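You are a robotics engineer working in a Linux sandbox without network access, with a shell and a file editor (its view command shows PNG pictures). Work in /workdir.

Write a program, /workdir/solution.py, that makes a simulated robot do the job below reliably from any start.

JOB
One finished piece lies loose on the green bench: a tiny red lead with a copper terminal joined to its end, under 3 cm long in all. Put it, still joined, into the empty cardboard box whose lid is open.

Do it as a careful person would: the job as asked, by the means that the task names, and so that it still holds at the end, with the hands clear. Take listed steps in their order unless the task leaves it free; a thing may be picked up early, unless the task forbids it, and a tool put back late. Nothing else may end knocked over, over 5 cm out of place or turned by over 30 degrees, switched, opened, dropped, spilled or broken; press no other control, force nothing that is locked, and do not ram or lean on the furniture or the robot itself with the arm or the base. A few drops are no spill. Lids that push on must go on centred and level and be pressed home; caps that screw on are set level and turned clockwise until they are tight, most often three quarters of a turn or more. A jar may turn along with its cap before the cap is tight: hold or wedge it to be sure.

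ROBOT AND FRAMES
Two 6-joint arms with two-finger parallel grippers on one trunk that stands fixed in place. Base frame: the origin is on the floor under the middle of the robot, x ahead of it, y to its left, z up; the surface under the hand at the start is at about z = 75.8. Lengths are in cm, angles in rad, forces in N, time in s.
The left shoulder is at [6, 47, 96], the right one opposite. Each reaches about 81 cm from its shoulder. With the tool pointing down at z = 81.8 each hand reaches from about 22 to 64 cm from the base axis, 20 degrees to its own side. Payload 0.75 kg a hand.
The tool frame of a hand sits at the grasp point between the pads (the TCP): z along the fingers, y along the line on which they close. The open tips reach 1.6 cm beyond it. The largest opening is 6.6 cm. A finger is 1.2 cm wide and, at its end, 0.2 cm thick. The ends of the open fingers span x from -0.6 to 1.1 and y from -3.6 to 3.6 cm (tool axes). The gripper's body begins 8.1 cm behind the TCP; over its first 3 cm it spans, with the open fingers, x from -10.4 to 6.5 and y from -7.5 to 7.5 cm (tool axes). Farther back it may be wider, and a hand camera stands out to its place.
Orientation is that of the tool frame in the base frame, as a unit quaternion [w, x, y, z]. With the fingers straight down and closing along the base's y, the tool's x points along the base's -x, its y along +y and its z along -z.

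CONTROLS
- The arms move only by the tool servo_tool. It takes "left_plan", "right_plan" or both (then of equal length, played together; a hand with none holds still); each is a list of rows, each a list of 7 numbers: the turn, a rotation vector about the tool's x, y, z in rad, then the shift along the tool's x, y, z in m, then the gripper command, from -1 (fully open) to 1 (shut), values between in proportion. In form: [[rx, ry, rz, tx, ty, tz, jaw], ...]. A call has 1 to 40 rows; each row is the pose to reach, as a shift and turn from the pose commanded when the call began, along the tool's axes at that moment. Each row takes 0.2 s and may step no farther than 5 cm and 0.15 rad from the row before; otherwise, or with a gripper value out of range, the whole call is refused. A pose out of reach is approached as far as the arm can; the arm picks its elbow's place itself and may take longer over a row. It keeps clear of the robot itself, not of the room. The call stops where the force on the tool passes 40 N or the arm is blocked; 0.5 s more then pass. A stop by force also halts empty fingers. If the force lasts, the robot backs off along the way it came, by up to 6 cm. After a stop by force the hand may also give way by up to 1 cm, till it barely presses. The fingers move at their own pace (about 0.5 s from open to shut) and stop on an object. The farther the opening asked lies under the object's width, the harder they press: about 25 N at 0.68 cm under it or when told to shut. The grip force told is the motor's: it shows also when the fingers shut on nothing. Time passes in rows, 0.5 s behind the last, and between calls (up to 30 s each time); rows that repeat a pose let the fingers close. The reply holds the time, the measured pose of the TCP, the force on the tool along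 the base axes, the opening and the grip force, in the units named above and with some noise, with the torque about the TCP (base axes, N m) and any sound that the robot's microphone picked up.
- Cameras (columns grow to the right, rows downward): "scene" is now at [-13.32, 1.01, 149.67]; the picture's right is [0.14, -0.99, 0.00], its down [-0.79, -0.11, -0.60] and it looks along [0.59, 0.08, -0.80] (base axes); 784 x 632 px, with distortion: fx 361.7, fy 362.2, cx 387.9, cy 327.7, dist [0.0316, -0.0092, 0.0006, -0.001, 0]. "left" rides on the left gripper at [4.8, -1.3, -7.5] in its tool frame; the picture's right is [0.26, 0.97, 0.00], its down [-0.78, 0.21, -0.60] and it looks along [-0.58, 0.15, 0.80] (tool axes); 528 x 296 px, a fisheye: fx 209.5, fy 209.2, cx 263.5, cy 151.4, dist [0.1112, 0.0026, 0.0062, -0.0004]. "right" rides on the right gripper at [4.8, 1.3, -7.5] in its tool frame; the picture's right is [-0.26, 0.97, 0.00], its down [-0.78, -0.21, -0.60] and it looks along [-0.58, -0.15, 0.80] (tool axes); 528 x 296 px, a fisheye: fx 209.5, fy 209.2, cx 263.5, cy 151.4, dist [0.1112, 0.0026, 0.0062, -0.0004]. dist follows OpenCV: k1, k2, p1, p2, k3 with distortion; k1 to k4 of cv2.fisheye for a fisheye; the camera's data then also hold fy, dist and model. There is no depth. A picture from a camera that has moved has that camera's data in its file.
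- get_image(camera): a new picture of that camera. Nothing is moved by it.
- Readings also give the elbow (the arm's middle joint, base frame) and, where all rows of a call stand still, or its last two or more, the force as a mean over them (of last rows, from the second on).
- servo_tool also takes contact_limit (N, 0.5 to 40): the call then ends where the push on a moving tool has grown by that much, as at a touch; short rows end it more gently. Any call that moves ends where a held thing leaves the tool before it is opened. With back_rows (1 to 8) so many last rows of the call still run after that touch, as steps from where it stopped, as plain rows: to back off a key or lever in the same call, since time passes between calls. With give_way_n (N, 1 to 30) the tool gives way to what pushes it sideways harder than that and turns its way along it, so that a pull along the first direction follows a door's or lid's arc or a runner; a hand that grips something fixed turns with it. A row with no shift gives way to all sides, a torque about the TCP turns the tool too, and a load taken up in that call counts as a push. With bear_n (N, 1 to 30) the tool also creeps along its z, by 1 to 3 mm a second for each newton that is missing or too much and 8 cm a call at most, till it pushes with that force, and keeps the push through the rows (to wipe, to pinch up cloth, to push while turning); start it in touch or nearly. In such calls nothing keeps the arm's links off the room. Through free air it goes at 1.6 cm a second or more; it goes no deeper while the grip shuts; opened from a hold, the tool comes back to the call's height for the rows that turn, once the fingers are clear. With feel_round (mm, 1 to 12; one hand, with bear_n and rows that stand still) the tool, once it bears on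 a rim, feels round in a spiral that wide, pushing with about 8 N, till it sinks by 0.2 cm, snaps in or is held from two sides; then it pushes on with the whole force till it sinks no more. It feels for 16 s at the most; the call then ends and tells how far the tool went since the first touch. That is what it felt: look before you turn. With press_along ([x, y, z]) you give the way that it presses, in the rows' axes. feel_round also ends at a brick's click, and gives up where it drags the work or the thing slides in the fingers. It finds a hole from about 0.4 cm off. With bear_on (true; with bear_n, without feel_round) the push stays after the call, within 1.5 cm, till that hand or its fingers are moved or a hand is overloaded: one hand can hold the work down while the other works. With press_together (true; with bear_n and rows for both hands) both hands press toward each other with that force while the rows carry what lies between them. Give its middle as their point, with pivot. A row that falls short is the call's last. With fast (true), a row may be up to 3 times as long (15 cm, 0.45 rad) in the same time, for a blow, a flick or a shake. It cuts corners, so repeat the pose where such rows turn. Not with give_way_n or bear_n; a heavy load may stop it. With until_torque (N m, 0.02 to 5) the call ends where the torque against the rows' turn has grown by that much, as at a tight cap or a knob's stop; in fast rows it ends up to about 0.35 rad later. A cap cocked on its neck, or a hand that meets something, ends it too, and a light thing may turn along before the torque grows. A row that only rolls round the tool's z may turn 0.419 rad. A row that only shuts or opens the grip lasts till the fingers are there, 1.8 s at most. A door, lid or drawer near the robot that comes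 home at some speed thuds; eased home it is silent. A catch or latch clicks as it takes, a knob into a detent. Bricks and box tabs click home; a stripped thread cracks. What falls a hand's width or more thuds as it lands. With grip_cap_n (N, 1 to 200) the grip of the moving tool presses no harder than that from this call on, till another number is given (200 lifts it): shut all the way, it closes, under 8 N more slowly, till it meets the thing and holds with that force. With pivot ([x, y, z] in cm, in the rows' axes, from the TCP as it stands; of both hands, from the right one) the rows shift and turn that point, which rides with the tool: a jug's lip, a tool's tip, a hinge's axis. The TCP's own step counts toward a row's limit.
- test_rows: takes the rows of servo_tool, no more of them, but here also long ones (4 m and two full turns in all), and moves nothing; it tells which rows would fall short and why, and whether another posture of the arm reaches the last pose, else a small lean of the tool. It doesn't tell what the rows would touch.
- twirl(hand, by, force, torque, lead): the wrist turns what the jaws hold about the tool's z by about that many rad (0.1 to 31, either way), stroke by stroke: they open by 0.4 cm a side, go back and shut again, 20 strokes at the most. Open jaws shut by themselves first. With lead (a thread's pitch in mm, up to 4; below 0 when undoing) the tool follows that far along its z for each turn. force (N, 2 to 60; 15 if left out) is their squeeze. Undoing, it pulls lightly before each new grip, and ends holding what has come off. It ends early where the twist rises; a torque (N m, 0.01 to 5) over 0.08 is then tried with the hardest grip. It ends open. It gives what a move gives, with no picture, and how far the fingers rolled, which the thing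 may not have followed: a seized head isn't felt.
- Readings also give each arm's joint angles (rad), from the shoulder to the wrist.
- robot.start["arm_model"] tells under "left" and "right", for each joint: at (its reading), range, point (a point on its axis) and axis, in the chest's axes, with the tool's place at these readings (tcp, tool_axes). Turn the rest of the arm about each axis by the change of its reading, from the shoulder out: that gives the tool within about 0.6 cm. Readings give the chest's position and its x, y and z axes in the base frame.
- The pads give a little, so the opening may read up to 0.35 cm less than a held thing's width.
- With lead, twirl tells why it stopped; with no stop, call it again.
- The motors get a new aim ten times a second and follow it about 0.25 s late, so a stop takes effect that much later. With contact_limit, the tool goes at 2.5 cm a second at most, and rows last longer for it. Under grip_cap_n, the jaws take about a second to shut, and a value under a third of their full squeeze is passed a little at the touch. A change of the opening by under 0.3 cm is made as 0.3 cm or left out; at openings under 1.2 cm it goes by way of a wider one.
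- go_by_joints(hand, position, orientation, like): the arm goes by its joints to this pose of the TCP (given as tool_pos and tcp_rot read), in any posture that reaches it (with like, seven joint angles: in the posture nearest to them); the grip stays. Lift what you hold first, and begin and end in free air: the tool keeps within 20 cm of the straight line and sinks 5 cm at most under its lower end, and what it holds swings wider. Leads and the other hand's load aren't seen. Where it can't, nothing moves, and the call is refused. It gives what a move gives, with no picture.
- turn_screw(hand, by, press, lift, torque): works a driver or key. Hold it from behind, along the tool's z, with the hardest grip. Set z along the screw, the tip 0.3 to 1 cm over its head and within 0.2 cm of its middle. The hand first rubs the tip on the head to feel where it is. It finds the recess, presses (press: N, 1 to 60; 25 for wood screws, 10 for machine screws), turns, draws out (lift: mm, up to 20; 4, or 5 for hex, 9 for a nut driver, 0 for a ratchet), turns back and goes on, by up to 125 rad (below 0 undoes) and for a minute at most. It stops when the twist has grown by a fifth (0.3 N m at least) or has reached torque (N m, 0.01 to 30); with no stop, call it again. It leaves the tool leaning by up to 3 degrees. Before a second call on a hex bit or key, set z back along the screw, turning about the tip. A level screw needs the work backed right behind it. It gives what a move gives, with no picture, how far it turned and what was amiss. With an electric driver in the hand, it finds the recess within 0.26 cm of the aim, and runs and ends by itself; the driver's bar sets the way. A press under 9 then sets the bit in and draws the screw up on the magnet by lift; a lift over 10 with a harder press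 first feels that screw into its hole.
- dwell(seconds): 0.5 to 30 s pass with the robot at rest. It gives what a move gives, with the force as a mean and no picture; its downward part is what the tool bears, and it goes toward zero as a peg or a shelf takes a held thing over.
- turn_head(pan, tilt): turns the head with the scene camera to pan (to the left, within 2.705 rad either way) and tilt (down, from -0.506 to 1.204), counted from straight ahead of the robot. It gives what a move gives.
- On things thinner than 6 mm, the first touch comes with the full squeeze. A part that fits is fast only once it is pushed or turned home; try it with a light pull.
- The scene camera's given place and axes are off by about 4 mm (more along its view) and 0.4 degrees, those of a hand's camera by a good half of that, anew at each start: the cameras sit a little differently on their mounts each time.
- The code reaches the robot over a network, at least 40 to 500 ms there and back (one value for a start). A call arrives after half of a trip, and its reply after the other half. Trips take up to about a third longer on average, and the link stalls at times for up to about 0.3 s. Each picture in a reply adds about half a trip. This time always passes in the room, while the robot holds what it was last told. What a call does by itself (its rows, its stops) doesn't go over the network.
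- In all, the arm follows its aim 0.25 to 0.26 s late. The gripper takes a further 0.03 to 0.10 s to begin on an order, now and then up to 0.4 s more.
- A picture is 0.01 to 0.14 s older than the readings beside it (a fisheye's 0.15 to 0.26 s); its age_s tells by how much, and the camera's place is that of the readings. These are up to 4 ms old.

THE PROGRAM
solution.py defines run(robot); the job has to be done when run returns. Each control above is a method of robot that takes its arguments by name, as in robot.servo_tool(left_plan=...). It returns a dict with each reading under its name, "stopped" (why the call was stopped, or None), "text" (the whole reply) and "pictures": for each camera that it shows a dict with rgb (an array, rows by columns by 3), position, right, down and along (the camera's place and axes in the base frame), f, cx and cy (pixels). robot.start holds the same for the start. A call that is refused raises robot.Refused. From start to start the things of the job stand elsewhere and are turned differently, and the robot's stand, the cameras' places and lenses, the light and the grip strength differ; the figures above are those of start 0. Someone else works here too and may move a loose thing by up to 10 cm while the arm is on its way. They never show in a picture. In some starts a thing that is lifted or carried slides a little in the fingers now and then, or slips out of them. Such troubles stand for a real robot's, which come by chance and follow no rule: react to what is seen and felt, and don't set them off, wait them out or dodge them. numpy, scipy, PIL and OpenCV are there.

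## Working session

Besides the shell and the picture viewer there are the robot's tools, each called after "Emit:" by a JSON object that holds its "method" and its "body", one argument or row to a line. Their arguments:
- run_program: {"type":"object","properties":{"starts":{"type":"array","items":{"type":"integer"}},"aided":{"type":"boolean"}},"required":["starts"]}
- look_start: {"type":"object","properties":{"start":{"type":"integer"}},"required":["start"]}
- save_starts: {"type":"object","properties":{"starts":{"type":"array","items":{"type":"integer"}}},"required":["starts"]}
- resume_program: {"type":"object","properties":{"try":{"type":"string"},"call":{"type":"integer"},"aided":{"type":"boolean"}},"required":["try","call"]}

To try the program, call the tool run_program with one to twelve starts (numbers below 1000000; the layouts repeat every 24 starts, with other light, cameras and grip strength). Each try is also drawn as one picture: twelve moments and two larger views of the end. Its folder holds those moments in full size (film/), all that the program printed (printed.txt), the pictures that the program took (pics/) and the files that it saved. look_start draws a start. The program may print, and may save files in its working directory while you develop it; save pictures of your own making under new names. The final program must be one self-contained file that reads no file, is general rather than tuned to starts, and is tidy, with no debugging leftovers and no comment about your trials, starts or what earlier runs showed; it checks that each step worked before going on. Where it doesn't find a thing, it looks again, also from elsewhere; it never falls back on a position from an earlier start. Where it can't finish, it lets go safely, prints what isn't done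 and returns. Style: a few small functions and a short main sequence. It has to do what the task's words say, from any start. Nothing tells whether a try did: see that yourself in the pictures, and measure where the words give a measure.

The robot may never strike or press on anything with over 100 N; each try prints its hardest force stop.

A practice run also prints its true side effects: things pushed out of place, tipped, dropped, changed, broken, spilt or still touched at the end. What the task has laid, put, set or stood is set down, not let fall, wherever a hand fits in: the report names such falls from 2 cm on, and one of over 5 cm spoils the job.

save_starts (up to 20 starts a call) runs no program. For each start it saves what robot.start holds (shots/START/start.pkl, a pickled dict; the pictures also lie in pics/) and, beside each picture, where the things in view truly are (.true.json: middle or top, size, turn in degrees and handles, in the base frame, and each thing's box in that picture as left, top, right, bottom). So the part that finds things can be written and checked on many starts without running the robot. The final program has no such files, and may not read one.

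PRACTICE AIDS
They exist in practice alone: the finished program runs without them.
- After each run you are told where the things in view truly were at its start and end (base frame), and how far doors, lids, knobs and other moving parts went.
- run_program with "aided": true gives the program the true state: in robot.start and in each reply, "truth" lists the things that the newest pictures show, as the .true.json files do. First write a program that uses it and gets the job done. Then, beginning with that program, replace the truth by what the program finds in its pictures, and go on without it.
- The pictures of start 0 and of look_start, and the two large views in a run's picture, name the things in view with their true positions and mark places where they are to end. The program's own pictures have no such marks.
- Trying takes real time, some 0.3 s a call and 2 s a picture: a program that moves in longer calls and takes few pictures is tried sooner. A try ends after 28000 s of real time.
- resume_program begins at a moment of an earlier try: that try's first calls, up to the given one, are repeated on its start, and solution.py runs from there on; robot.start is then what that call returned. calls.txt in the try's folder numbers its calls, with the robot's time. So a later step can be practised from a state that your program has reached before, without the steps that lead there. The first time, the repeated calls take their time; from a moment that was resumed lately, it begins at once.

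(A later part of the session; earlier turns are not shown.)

```bash
cd /workdir && cat core.py
```

```text
"""Pick the tiny lead with its terminal off the green bench and set it down in the open box.

Lengths are in cm, angles in rad, and places in the base frame unless stated otherwise.
A hand pose is six numbers: the middle of the fingertips (3), the hand's yaw, and its lean
(a rotation vector about the base's x and y).
"""
from collections import namedtuple
from itertools import product

import cv2
import numpy as np
from scipy.optimize import least_squares
from scipy.spatial.transform import Rotation

BENCH_Z = 76.0
PIECE_Z = BENCH_Z + 0.2
CARRY_Z = BENCH_Z + 17.0
LEAD_TO_TERMINAL = 1.2
WORK_MIDDLE, WORK_RADIUS = (42.0, 0.0), 40.0
HEAD_POSES = ((0.0, 0.95), (0.3, 0.8), (-0.3, 1.05))

# The box in its own frame: origin under its middle, y towards the hinge of the lid.
HALF_WIDTH, HALF_LENGTH, FLOOR, RIM = 4.5, 7.5, 0.4, 6.5
HINGE = np.array([0.0, HALF_LENGTH, RIM])
LID_AXES = Rotation.from_euler("x", 30, degrees=True).as_matrix()
LID_LENGTH, FLAP = 15.0, 1.4

SHOULDERS = {"left": np.array([6.0, 47.0, 96.0]), "right": np.array([6.0, -47.0, 96.0])}
TIP = np.array([0.25, 0.0, 1.6])  # middle of the fingertips in the tool frame
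TIP_TO_WRIST, EASY_REACH, FULL_REACH = 21.6, 57.0, 59.5
MAX_ROLL, MAX_LEAN, SHOULDER_SLACK = 2.5, 0.6, 0.04
GRASP_GAP, NARROW_GAP, RELEASE_GAP, FULL_GAP = 2.0, 0.9, 1.3, 6.6
TOUCH_N, GRIP_N = 2.0, 8.0
# Rail, cameras and wrist of the hand: least x, greatest x, half width in y, distance behind the tips.
HAND_BLOCKS = ((-2.6, 2.0, 7.5, 8.6), (0.0, 6.4, 2.2, 8.5), (-11.3, 0.0, 2.6, 9.9), (-3.7, 3.3, 3.5, 9.5))
# How far a hand may truly be turned (3) and shifted (3) from its readings.
HAND_SPREAD = np.array([0.05, 0.05, 0.05, 0.8, 0.8, 0.4])
# Planning costs: of passing the piece to the other arm, and of a pose that is too bad to try.
RELAY_COST, HOPELESS = 4.0, 14.0

Box = namedtuple("Box", "x y yaw")
Piece = namedtuple("Piece", "place yaw")  # the middle of the red lead, and the way from there to the terminal


# ---------------------------------------------------------------- geometry

def turn(vector):
    return Rotation.from_rotvec(vector).as_matrix()


def yaw_turn(angle):
    return turn([0.0, 0.0, angle])


def length(vectors):
    return np.linalg.norm(vectors, axis=-1)


def unit(vectors):
    return vectors / length(vectors)[..., None]


def bearing(vectors):
    return np.arctan2(vectors[..., 1], vectors[..., 0])


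def wrap(angle, period=2 * np.pi):
    return (angle + period / 2) % period - period / 2


def lattice(*values):
    return np.array(list(product(*values)), float)


def grid(xs, ys, z):
    return np.stack(np.broadcast_arrays(xs[:, None], ys, z), -1)


def from_box(box, points):
    return np.asarray(points) @ yaw_turn(box.yaw).T + [box.x, box.y, BENCH_Z]


def to_box(box, points):
    return (np.asarray(points) - [box.x, box.y, BENCH_Z]) @ yaw_turn(box.yaw)


def from_lid(points):
    return points @ LID_AXES.T + HINGE


def hand_axes(poses):
    lean, yaw = poses[..., [4, 5, 5]] * [1, 1, 0], poses[..., [3, 3, 3]] * [0, 0, 1]
    return turn(lean) @ turn(yaw) @ np.diag([-1.0, 1.0, -1.0])


def estimate(misfit, mean, doubt, tolerances=(None,)):
    """Least squares with a prior: value, covariance, surprise. Ever narrower tolerances shed outliers."""
    weights = np.linalg.cholesky(np.linalg.inv(doubt)).T

    def errors(change, tolerance):
        miss = misfit(mean + change)
        return np.r_[miss if tolerance is None else 0.5 * miss / np.hypot(miss, tolerance), weights @ change]

    change = np.zeros(len(mean))
    for tolerance in tolerances:
        fit = least_squares(errors, change, x_scale=np.sqrt(np.diag(doubt)), args=(tolerance,), max_nfev=25)
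        change = fit.x
    return mean + change, np.linalg.inv(fit.jac.T @ fit.jac), 2 * fit.cost


# ---------------------------------------------------------------- cameras

def picture(robot, camera):
    return robot.get_image(camera=camera)["pictures"][camera]


def view_axes(pic):
    return np.array([pic["right"], pic["down"], pic["along"]])


def sight_line(pic, points):
    """Directions to points in the camera's own axes."""
    return unit((points - pic["position"]) @ view_axes(pic).T)


def sample(pic, image, points):
    """Values of an image of this camera at a two-dimensional array of points; zero out of view."""
    x, y, z = np.moveaxis(sight_line(pic, points), -1, 0)
    k, side = pic["dist"], np.hypot(x, y) + 1e-9
    angle = np.minimum(np.arctan2(side, z), 1.5)
    if pic["model"] == "fisheye":
        radius = angle * np.polyval([*k[3::-1], 1.0], angle ** 2)
    else:
        radius = np.tan(angle) * np.polyval([k[4], k[1], k[0], 1.0], np.tan(angle) ** 2)
    pixels = pic["cx"] + pic["f"] * radius * x / side, pic["cy"] + pic["fy"] * radius * y / side
    return cv2.remap(image, *np.float32(np.where(angle < 1.05, pixels, -1e4)), cv2.INTER_LINEAR)


def rays(pic, pixels):
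    lens = np.array([[pic["f"], 0, pic["cx"]], [0, pic["fy"], pic["cy"]], [0, 0, 1]])
    undistort = cv2.fisheye.undistortPoints if pic["model"] == "fisheye" else cv2.undistortPoints
    flat = undistort(np.float64(pixels).reshape(-1, 1, 2), lens, np.float64(pic["dist"])).reshape(-1, 2)
    return unit(np.c_[flat, np.ones(len(flat))] @ view_axes(pic))


def top_view(pic, middle, radius, step):
    """A round part of the picture laid flat on the bench, and the place of each of its pixels."""
    ticks = np.arange(-radius - 1, radius + 1, step)
    places = grid(middle[0] + ticks, middle[1] + ticks, PIECE_Z)
    inside = np.hypot(ticks[:, None], ticks) < radius
    return np.float32(sample(pic, pic["rgb"], places) * inside[..., None]), places


def hsv(rgb):
    return cv2.split(cv2.cvtColor(np.float32(rgb) / 255, cv2.COLOR_RGB2HSV))


def is_bench(rgb):
    hue, sat, val = hsv(rgb)
    return (hue > 110) & (hue < 180) & (sat > 0.2) & (val > 0.14)


def is_card(rgb):
    hue, sat, val = hsv(rgb)
    return ((hue > 35) & (hue < 85) & (sat > 0.2) & (val > 0.35)) | ((val > 0.9) & (sat <= 0.2))


def square(size):
    return np.ones((size, size), np.uint8)


def blur(image, sigma):
    return cv2.GaussianBlur(image, (0, 0), sigma)


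# ---------------------------------------------------------------- seeing the box

def box_guesses(pic):
    """Rough poses that put card over the body and the open lid, and bench around the foot."""
    rgb = blur(pic["rgb"], 0.8)
    card, bench = np.float32(is_card(rgb)), np.float32(is_bench(rgb))
    across, along = np.linspace(-3.9, 3.9, 3), np.linspace(-6.9, 6.9, 5)
    tests = ((0.5, card - bench, lattice(across, along, [0.5, RIM])),
             (0.4, card - bench, from_lid(lattice(across, np.linspace(2, LID_LENGTH - 0.6, 5), [0]))),
             (0.3, bench, np.r_[lattice([-6.5, 6.5], along, [0]), lattice(across, [-9.5], [0])]))
    ticks = np.arange(-WORK_RADIUS, WORK_RADIUS)
    middles = lattice(WORK_MIDDLE[0] + ticks, WORK_MIDDLE[1] + ticks, [BENCH_Z])
    middles = middles[sample(pic, card, middles[:, None] + [0, 0, RIM])[:, 0] > 0.5]
    guesses = []
    for yaw in np.radians(np.arange(0, 360, 7.5)) if len(middles) else []:
        scores = sum(weight * sample(pic, image, middles[:, None] + points @ yaw_turn(yaw).T).mean(1)
                     for weight, image, points in tests)
        guesses.append((scores.max(), Box(*middles[scores.argmax(), :2], yaw)))
    return [box for score, box in sorted(guesses, reverse=True)[:8] if score > 0.65]


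def card_border(pic):
    """Rays through the pixels that are halfway up a step from bench to card."""
    rgb = blur(pic["rgb"], 0.8)
    red = np.float32(rgb[..., 0])
    level = red - (cv2.dilate(red, square(7)) + cv2.erode(red, square(7))) / 2
    near_both = np.all([cv2.dilate(cv2.erode(np.uint8(mask), square(3)), square(9))
                        for mask in (is_card(rgb), is_bench(rgb))], 0)
    pixels = []
    for right, down in ((1, 0), (0, 1)):
        beside = np.roll(level, (-down, -right), (0, 1))
        rows, cols = np.nonzero((near_both & (level * beside < 0))[:-1, :-1])
        share = level[rows, cols] / (level - beside)[rows, cols]
        pixels.extend(np.c_[cols + right * share, rows + down * share])
    return rays(pic, pixels[::2]) if pixels else np.zeros((0, 3))


def outline_misses(box, eye, directions):
    """The angle by which each ray from the eye passes outside the box and its lid (inside: below zero)."""
    sides = [-HALF_WIDTH, HALF_WIDTH]
    misses = []
    for part in (lattice(sides, [-HALF_LENGTH, HALF_LENGTH], [0, RIM]),
                 from_lid(lattice(sides, [0, LID_LENGTH], [0])),
                 from_lid(lattice(sides, [LID_LENGTH], [0, FLAP]))):
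        corners = unit(from_box(box, part) - eye)
        normals = unit(np.cross(corners[:, None], corners)[~np.eye(len(corners), dtype=bool)])
        outline = normals[(normals @ corners.T).max(1) < 1e-9]
        misses.append((directions @ outline.T).max(1))
    return np.min(misses, 0)


def find_box(pic, last=None):
    """The open box in a picture, or None. The pose in which it was last seen is one more guess."""
    border, pixel = card_border(pic), 1 / pic["f"]

    def misses(values):
        return outline_misses(Box(*values[:3]), pic["position"] + [0, 0, values[3]], border)

    best, best_match = None, 40
    for guess in ([last] if last else []) + box_guesses(pic):
        values, _, _ = estimate(misses, np.r_[guess, 0], np.diag([2, 2, 0.1, 0.4]) ** 2, (4 * pixel, 1.5 * pixel))
        match = np.sum(np.abs(misses(values)) < 1.5 * pixel)
        if match > best_match:
            best, best_match = Box(*values[:3]), match
    return best


# ---------------------------------------------------------------- seeing the piece

def stand_out(top, bench, step):
    """How much warmer and how much redder than the bench around it each pixel of a top view is."""
    share = blur(np.float32(bench), 0.8 / step)
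    ground = blur(top * bench[..., None], 0.8 / step) / (share[..., None] + 1e-3)
    excess = blur(top - ground, 0.08 / step) / (ground[..., 1:2] + 20)
    # Red is measured off the plane of the bench's colour and the greys, so shade and glints don't count.
    return excess[..., 0] * (share > 0.3), np.sum(excess * unit(np.cross(ground + [0, 1, 0], [1, 1, 1])), -1)


def find_piece(pic, middle=WORK_MIDDLE, radius=WORK_RADIUS, step=0.1):
    """The likeliest sliver with a red part that lies alone on the bench near middle, or None."""
    top, places = top_view(pic, middle, radius, step)
    bench = is_bench(top)
    warm, red = stand_out(top, bench, step)
    blobs = np.uint8(warm > np.maximum(0.12, 0.3 * cv2.dilate(warm, square(int(0.8 / step)))))
    blobs = cv2.morphologyEx(blobs, cv2.MORPH_CLOSE, square(int(0.15 / step) * 2 + 1))
    _, labels, stats, _ = cv2.connectedComponentsWithStats(blobs)
    best, best_score = None, 0.045
    for label in np.nonzero(np.abs(stats[:, cv2.CC_STAT_AREA] * step ** 2 - 1.5) < 1.2)[0]:
        blob = labels == label
        points, redness = places[blob], red[blob]
        spreads, axes = np.linalg.eigh(np.cov(points[:, :2].T))
        width, size = np.sqrt(12 * np.abs(spreads))
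        distance = cv2.distanceTransform(np.uint8(~blob), cv2.DIST_L2, 3) * step
        score = redness.max() * bench[(distance > 0.4) & (distance < 0.9)].mean() ** 4
        if 1.6 < size < 3.3 and width < 1.1 and score > best_score:
            lead, axis = points[redness > 0.5 * redness.max()].mean(0), axes[:, 1]
            best, best_score = Piece(lead, bearing(axis * (axis @ (points.mean(0) - lead)[:2]))), score
    return best


def shows_piece_inside(pic, box):
    """Whether a red spot lies on the part of the box's floor that the picture shows."""
    floor = grid(np.arange(-HALF_WIDTH, HALF_WIDTH, 0.1), np.arange(-HALF_LENGTH, HALF_LENGTH, 0.1), FLOOR)
    eye = to_box(box, pic["position"])
    at_rim = floor + (eye - floor) * (RIM - FLOOR) / (eye[2] - FLOOR)
    in_view = np.all(np.abs(at_rim[..., :2]) < [HALF_WIDTH - 0.8, HALF_LENGTH - 0.8], -1)
    top = blur(sample(pic, pic["rgb"], from_box(box, floor)), 0.8)
    (hue, sat, _), (card_hue, card_sat, card_val) = hsv(top), hsv(cv2.medianBlur(top, 13))
    card = cv2.erode(np.uint8((card_hue > 20) & (card_hue < 85) & (card_sat > 0.3) & (card_val > 0.2)), square(7))
    return np.sum(in_view & (card > 0) & (sat > 0.3) & (wrap(card_hue - hue, 360) > 6)) >= 8


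# ---------------------------------------------------------------- one arm

class Arm:
    """An arm, with a running estimate of how far its hand truly is from where it is read."""

    def __init__(self, robot, side):
        self.robot, self.side = robot, side
        self.readings = robot.start
        self.gap = FULL_GAP
        self.forget_error()

    def forget_error(self):
        self.error, self.doubt = np.zeros(6), np.diag(HAND_SPREAD ** 2)

    def reading(self, name):
        return self.readings[f"{self.side}_{name}"]

    def read_hand(self):
        """The fingertips' middle and the tool's axes, as the motors tell them."""
        axes = Rotation.from_quat(np.roll(self.reading("tcp_rot"), -1)).as_matrix()
        return self.reading("tool_pos") + axes @ TIP, axes

    def wrist(self, poses):
        """From the shoulder to the wrist, with the hand truly at these poses."""
        fingers = hand_axes(poses)[..., 2] @ turn(self.error[:3])
        return poses[..., :3] - self.error[3:] - TIP_TO_WRIST * fingers - SHOULDERS[self.side]

    def pose(self):
        tip, axes = self.read_hand()
        axes = turn(self.error[:3]) @ axes
        lean = Rotation.align_vectors([axes[:, 2]], [[0, 0, -1]])[0].as_rotvec()
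        pose = np.r_[tip + self.error[3:], bearing(-turn(-lean) @ axes[:, 0]), lean[:2]]
        ahead = bearing(self.wrist(pose))
        pose[3] = ahead + wrap(pose[3] - ahead)
        return pose

    def at_height(self, pose, z, reach=None):
        """The pose slid along its fingers to height z, leaning more where the reach demands it."""
        reach = reach or np.clip(length(self.wrist(pose)), EASY_REACH, FULL_REACH)
        fingers = hand_axes(pose)[:, 2]
        pose = np.r_[pose[:3] + fingers * (z - pose[2]) / fingers[2], pose[3:]]
        for _ in range(80):
            wrist = self.wrist(pose)
            if length(wrist) > reach + 0.2:
                pose[4:] += 0.01 * unit(np.cross(wrist, [0, 0, 1]))[:2]
        return pose

    def move(self, goal, step=3.0, rest=1, **forces):
        """Go straight to a pose, with the fingers at self.gap. False if the move was stopped or refused."""
        start = self.pose()
        travel = max(length(goal[:3] - start[:3]), 32 * length(goal[3:] - start[3:]))
        count = int(travel / step) + 1
        if count > 24:
            return all(self.move(pose, step, rest) for pose in ((start + goal) / 2, goal))
        path = np.r_[np.linspace(start, goal, count + 1)[1:], np.tile(goal, (rest, 1))]
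        tip, axes = self.read_hand()
        turns = axes.T @ turn(-self.error[:3]) @ hand_axes(path)
        shifts = (path[:, :3] - self.error[3:] - tip) @ axes + TIP - turns @ TIP
< truncated lines 347-368 >
... the shoulder by its slack. Drawn back without that, the hand first dips."""
        pose, shoulder = self.pose(), SHOULDERS[self.side]
        swing = SHOULDER_SLACK * unit(np.cross(self.wrist(pose), [0, 0, 1]))
        return self.move(np.r_[shoulder + turn(swing) @ (pose[:3] - shoulder), pose[3], pose[4:] + swing[:2]], rest=0)

    def grip(self, gap):
        self.gap = gap
        self.move(self.pose(), rest=6, grip_cap_n=GRIP_N)

    def holds(self):
        return self.gap == 0 and 0.08 < self.reading("finger_gap") < 0.8

    def corrected(self, pic, error):
        """The picture of this hand's camera, placed as it is if the hand is off by error."""
        tip, spin = self.read_hand()[0], turn(error[:3])
        axes = {name: spin @ pic[name] for name in ("right", "down", "along")}
        return {**pic, **axes, "position": tip + error[3:] + spin @ (pic["position"] - tip)}

    def look(self):
        return self.corrected(picture(self.robot, self.side), self.error)

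    def learn(self, misfit):
        """Take in a measurement of the hand's error, unless it is too surprising to be true."""
        error, doubt, surprise = estimate(misfit, self.error, self.doubt)
        if surprise < 16:
            self.error, self.doubt = error, doubt
        return surprise < 16

    def align_to_piece(self, piece):
        """Correct the hand's pose by the sight of the piece. The piece as seen, or None if it isn't there."""
        raw = picture(self.robot, self.side)
        pic = self.corrected(raw, self.error)
        seen = find_piece(pic, piece.place, 7, 0.04)
        if not seen or abs(wrap(seen.yaw - piece.yaw, np.pi)) > 0.35:
            return None
        sight = sight_line(pic, seen.place)
        fits = self.learn(lambda error: (sight_line(self.corrected(raw, error), piece.place) - sight) / 0.008)
        return Piece(piece.place, seen.yaw) if fits else None

    def align_to_box(self, box):
        """Correct the hand's pose by the outline of the box. False if it isn't where it should be."""
        raw = picture(self.robot, self.side)
        border, pixel = card_border(raw), 1 / raw["f"]

        def misses(error):
            return outline_misses(box, self.corrected(raw, error)["position"], border @ turn(error[:3]).T)

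        border = border[np.abs(misses(self.error)) < 0.2]
        error, doubt, _ = estimate(misses, self.error, self.doubt, np.array([16, 8, 4, 2]) * pixel)
        matched = np.abs(misses(error)) < 2.5 * pixel
        if matched.sum() < max(50, 0.5 * len(border)) or np.any(np.abs(error) > 4 * HAND_SPREAD):
            return False
        self.error, self.doubt = error, doubt
        return True


# ---------------------------------------------------------------- planning

def box_shell(box):
    """Points on the walls and the lid of the box."""
    across, along = np.linspace(-HALF_WIDTH, HALF_WIDTH, 10), np.linspace(-HALF_LENGTH, HALF_LENGTH, 16)
    heights, up_lid = [2.5, 4.5, RIM], np.linspace(1, LID_LENGTH, 15)
    walls = np.r_[lattice(across[[0, -1]], along, heights), lattice(across, along[[0, -1]], heights)]
    lid = np.r_[lattice(across[::3], up_lid, [0]), lattice(across, [LID_LENGTH], [0, FLAP])]
    return from_box(box, np.r_[walls, from_lid(lid)])


def clearance(poses, gap, points):
    """Room between the points and the hand as it comes in along its fingers to each pose."""
    x, y, z = np.moveaxis(np.float32((points - poses[:, None, :3]) @ hand_axes(poses)), -1, 0)
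    y, taper = np.abs(y), 0.4 * np.clip(-z, 0, 6.2)
    parts = [(np.abs(x) - 0.6 - taper, y - gap / 2 - 0.25 - taper, z)]
    parts += [(np.maximum(low - x, x - high), y - half, 1.3 * (z + behind)) for low, high, half, behind in HAND_BLOCKS]
    room = [np.linalg.norm(np.maximum(part, 0), axis=0) + np.minimum(np.max(part, 0), 0) for part in parts]
    return np.min(room, axis=(0, 2))


def crowding(room, wanted):
    return 1.5 * np.maximum(wanted - room, 0) ** 2 / wanted + 4 * np.maximum(0.7 - room, 0)


def strain(arm, poses):
    """The cost of stretching, rolling and leaning the arm to each pose."""
    wrist = arm.wrist(poses)
    excess = (length(wrist) - FULL_REACH, 10 * (np.abs(poses[:, 3] - bearing(wrist)) - MAX_ROLL),
              20 * (length(poses[:, 4:]) - MAX_LEAN))
    return 8 * np.maximum(excess, 0).sum(0) + 0.2 * np.maximum(length(wrist) - EASY_REACH, 0) ** 2


def best_pose(arm, low, high, cost):
    """The cheapest pose between two places that the arm can take, and its cost, by a narrowing search."""
    yaw_now, ahead, groups = arm.pose()[3], bearing(low - SHOULDERS[arm.side]), np.arange(10)
    low, high = np.r_[low, ahead - MAX_ROLL, -MAX_LEAN, -MAX_LEAN], np.r_[high, ahead + MAX_ROLL, MAX_LEAN, MAX_LEAN]
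    random = np.random.default_rng(0)
    poses = random.uniform(low, high, (len(groups), 150, 6))
    poses[..., 3] = np.linspace(low[3], high[3], len(groups))[:, None]
    for scatter in np.geomspace(0.12, 0.003, 30):
        flat = poses.reshape(-1, 6)
        costs = (cost(flat) + strain(arm, flat) + 0.12 * np.abs(flat[:, 3] - yaw_now)).reshape(len(groups), -1)
        best = poses[groups, costs.argmin(1)]
        poses = np.clip(best[:, None] + scatter * (high - low) * random.normal(size=(len(groups), 40, 6)), low, high)
        poses[:, 0] = best
    return best[costs.min(1).argmin()], costs.min()


def terminal(piece):
    return np.r_[piece.place[:2], BENCH_Z] + LEAD_TO_TERMINAL * yaw_turn(piece.yaw)[:, 0]


def plan_grasp(arm, piece, box):
    """Pose and cost for taking the piece by its terminal, which puts no load on the joint."""
    shell = box_shell(box)

    def cost(poses):
        askew, lean = wrap(poses[:, 3] - piece.yaw, np.pi), length(poses[:, 4:])
        uneven = hand_axes(poses)[:, 2, 1]  # one fingertip lower than the other
        return (crowding(clearance(poses, GRASP_GAP, shell), 3.0) + 10 * askew ** 2
                + 2 * lean + 8 * lean ** 2 + 30 * uneven ** 2)

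    return best_pose(arm, terminal(piece), terminal(piece), cost)


def plan_release(arm, box):
    """Pose and cost for letting go on the floor of the box, or as low over it as the hand fits."""
    shell, lowest = box_shell(box), FLOOR + 0.3

    def cost(poses):
        spot, lean = to_box(box, poses[:, :3]), length(poses[:, 4:])
        stray = np.maximum(np.abs(spot[:, :2]) - [HALF_WIDTH - 2.2, HALF_LENGTH - 3.0], 0).sum(1)
        fall = spot[:, 2] - lowest
        return (crowding(clearance(poses, RELEASE_GAP, shell), 2.0) + 10 * stray + 1.5 * fall + 0.5 * fall ** 2
                + lean + 2 * lean ** 2 + 0.05 * length(spot[:, :2]))

    return best_pose(arm, from_box(box, [0, 0, lowest]) - [5, 5, 0], from_box(box, [0, 0, lowest + 3]) + [5, 5, 0], cost)


def choose_arms(arms, piece, box):
    """The arm that picks the piece up and the arm that can put it in the box; None if there are none."""
    grasps, releases = [plan_grasp(arm, piece, box)[1] for arm in arms], [plan_release(arm, box)[1] for arm in arms]
    costs = np.add.outer(grasps, releases) + RELAY_COST * (1 - np.eye(2))
    picker, packer = np.unravel_index(costs.argmin(), costs.shape)
    return (arms[picker], arms[packer]) if max(grasps[picker], releases[packer]) < HOPELESS else None


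def free_spot(pic, box):
    """A bare place on the bench, away from the box, that both arms reach as easily as may be."""
    top, places = top_view(pic, WORK_MIDDLE, WORK_RADIUS, 1.0)
    bare = cv2.distanceTransform(np.uint8(is_bench(top)), cv2.DIST_L2, 3)
    off_box = length(places[:, :, None, :2] - box_shell(box)[:, :2]).min(-1)
    stretch = np.max([length(places - shoulder) for shoulder in SHOULDERS.values()], 0)
    cost = stretch - 10 * np.minimum(bare, 4.5) - 2 * np.minimum(off_box, 8)
    return places.reshape(-1, 3)[cost.argmin()]


# ---------------------------------------------------------------- steps

def withdraw(arm, z=CARRY_Z):
    """Draw the hand back along its fingers, unless it is about that high already."""
    pose = arm.pose()
    return pose[2] > z - 1.5 or (arm.unload() and arm.move(arm.at_height(pose, z), step=2.0))


def park(arm):
    """Take the hand up and to its own side, out of the scene camera's way."""
    home = np.array([23.0, 0.87 * SHOULDERS[arm.side][1], BENCH_Z + 30, 0, 0, 0])
    arm.gap = 0 if arm.holds() else min(arm.gap, GRASP_GAP) or RELEASE_GAP
    for _ in range(3):
        if length(arm.pose()[:3] - home[:3]) > 6 and withdraw(arm):
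            arm.move(home, step=4.0, rest=0)


def survey(robot, box):
    """The box and the piece on the bench as the head sees them; None for what it doesn't."""
    seen = piece = None
    for pan, tilt in HEAD_POSES:
        robot.turn_head(pan=pan, tilt=tilt)
        pic = picture(robot, "scene")
        seen, piece = find_box(pic, box) or seen, find_piece(pic) or piece
        if seen and piece:
            break
    return seen, piece


def search_by_hand(arms, find):
    """Look down on the bench from many places, till find sees its thing in a picture."""
    for arm in arms:
        arm.gap = FULL_GAP
        for x in (28.0, 40.0, 52.0):
            lookout = np.array([x, 0.3 * SHOULDERS[arm.side][1], BENCH_Z + 24, 0, 0, 0])
            arm.move(arm.at_height(lookout, lookout[2], EASY_REACH))
            found = find(arm.look())
            if found:
                break
        park(arm)
        if found:
            return found
    return None


def still_there(robot, piece, box):
    """False if the head sees the piece or the box in a new place."""
    pic = picture(robot, "scene")
    piece_now, box_now = find_piece(pic, piece.place, 14) or piece, find_box(pic, box) or box
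    return length(piece_now.place - piece.place) < 1 and length(box_shell(box_now) - box_shell(box)).max() < 2


def touch_bench(arm):
    """Rest the fingertips lightly on the bench and take the hand's height from that. False if that fails."""
    if not arm.move(arm.pose(), rest=10, bear_n=TOUCH_N):
        return False
    slope = np.abs(hand_axes(arm.pose())[2])
    offset = BENCH_Z + 0.55 * slope[0] + arm.gap / 2 * slope[1] - arm.read_hand()[0][2]
    return arm.learn(lambda error: (error[5:] - offset) / 0.15)


def close_in(arm, piece, grasp):
    """From above the piece, rest the fingertips on the bench at either side of its terminal."""
    for _ in range(3):
        if not (arm.settle(grasp, 3.5, 0.5) and arm.align_to_piece(piece) and arm.settle(grasp, 1.2, 0.3)
                and touch_bench(arm)):
            return False
        seen = arm.align_to_piece(piece)
        if not seen:
            return False
        along, across, _ = np.abs((arm.pose()[:3] - terminal(seen)) @ yaw_turn(seen.yaw))
        if along < 0.45 and across < 0.55:
            return True
        withdraw(arm, BENCH_Z + 6)
    return False


def pick(arm, piece, box):
    """Come down on the piece by sight, grip it and lift it. False if that didn't work."""
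    arm.gap = GRASP_GAP
    for height in (CARRY_Z - BENCH_Z, 11.0, 7.5):
        grasp, _ = plan_grasp(arm, piece, box)
        piece = arm.settle(grasp, height, 1.0) and still_there(arm.robot, piece, box) and arm.align_to_piece(piece)
        if not piece:
            return False
    if not close_in(arm, piece, grasp):
        return False
    arm.gap = NARROW_GAP
    touch_bench(arm)
    arm.look()
    arm.grip(0)
    arm.look()
    return arm.holds() and withdraw(arm) and arm.holds()


def let_go(arm, pose):
    """Lower the piece to a pose, open the fingers and draw them back. False if it didn't get there."""
    height = pose[2] - BENCH_Z
    if not arm.settle(pose, height + 2, 0.4):
        return False
    for _ in range(3):
        if arm.pose()[2] > pose[2] + 0.3 and not arm.move(arm.at_height(pose, pose[2]), step=0.7):
            return False
    if not arm.holds():
        return False
    arm.grip(RELEASE_GAP)
    return True


def hover_over_box(arm, box):
    """Bring the hand over the box by sight. The pose for letting go, or None if that didn't work."""
    for height, within in ((CARRY_Z - BENCH_Z, 1.5), (RIM + 6, 0.8)):
        release, _ = plan_release(arm, box)
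        if not (arm.settle(release, height, within) and arm.align_to_box(box)):
            return None
    return release


def put_in_box(arm, box):
    """Set the held piece down in the box. False if the fingers didn't open there."""
    release = hover_over_box(arm, box)
    return (release is not None and arm.settle(release, RIM + 1.5, 0.4) and arm.align_to_box(box)
            and arm.settle(release, RIM - 1, 0.4) and let_go(arm, release))


def put_on_bench(arm, box):
    """Set the held piece down where either arm can take it up again."""
    park(arm)
    spot = Piece(free_spot(picture(arm.robot, "scene"), box), 0.0)
    pose, _ = plan_grasp(arm, spot, box)
    for _ in range(2):
        if arm.holds() and arm.settle(pose, CARRY_Z - BENCH_Z, 1.5):
            let_go(arm, pose + [0, 0, 0.3, 0, 0, 0])


def deliver(arm, box):
    """Take the held piece to the box, wherever that stands by now. True if it is then seen inside."""
    for _ in range(3):
        box = find_box(picture(arm.robot, "scene"), box) or box
        if not arm.holds() or plan_release(arm, box)[1] > HOPELESS:
            break
        if put_in_box(arm, box):
            return seen_in_box(arm, box, (9.0, 17.0))
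        park(arm)
    return False


def seen_in_box(arm, box, heights):
    for height in heights:
        withdraw(arm, BENCH_Z + height)
        if shows_piece_inside(arm.look(), box):
            return True
    return False


def look_into_box(arms, box):
    arm = min(arms, key=lambda arm: plan_release(arm, box)[1])
    seen = hover_over_box(arm, box) is not None and seen_in_box(arm, box, (12.0, 18.0))
    park(arm)
    return seen


def pack_piece(robot, arms):
    """Do the job, starting over after each mishap. What went wrong in the end, or None."""
    box = None
    for _ in range(6):
        for arm in arms:
            park(arm)
        box, piece = survey(robot, box)
        box = box or search_by_hand(arms, find_box)
        if not box:
            return "the open box was not found"
        if not piece and look_into_box(arms, box):
            return None
        piece = piece or search_by_hand(arms, find_piece)
        if not piece:
            return "the piece was not found"
        chosen = choose_arms(arms, piece, box)
        if not chosen:
            return "the piece or the box is out of reach"
        picker, packer = chosen
        if pick(picker, piece, box) and picker is packer and deliver(packer, box):
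            return None
        if picker.holds():
            put_on_bench(picker, box)
    return "it could not be picked up and carried there"


def run(robot):
    arms = [Arm(robot, side) for side in SHOULDERS]
    problem = pack_piece(robot, arms)
    for arm in arms:
        park(arm)
    print(f"Not done: the piece is not in the box; {problem}." if problem else "The piece lies in the box.")
```

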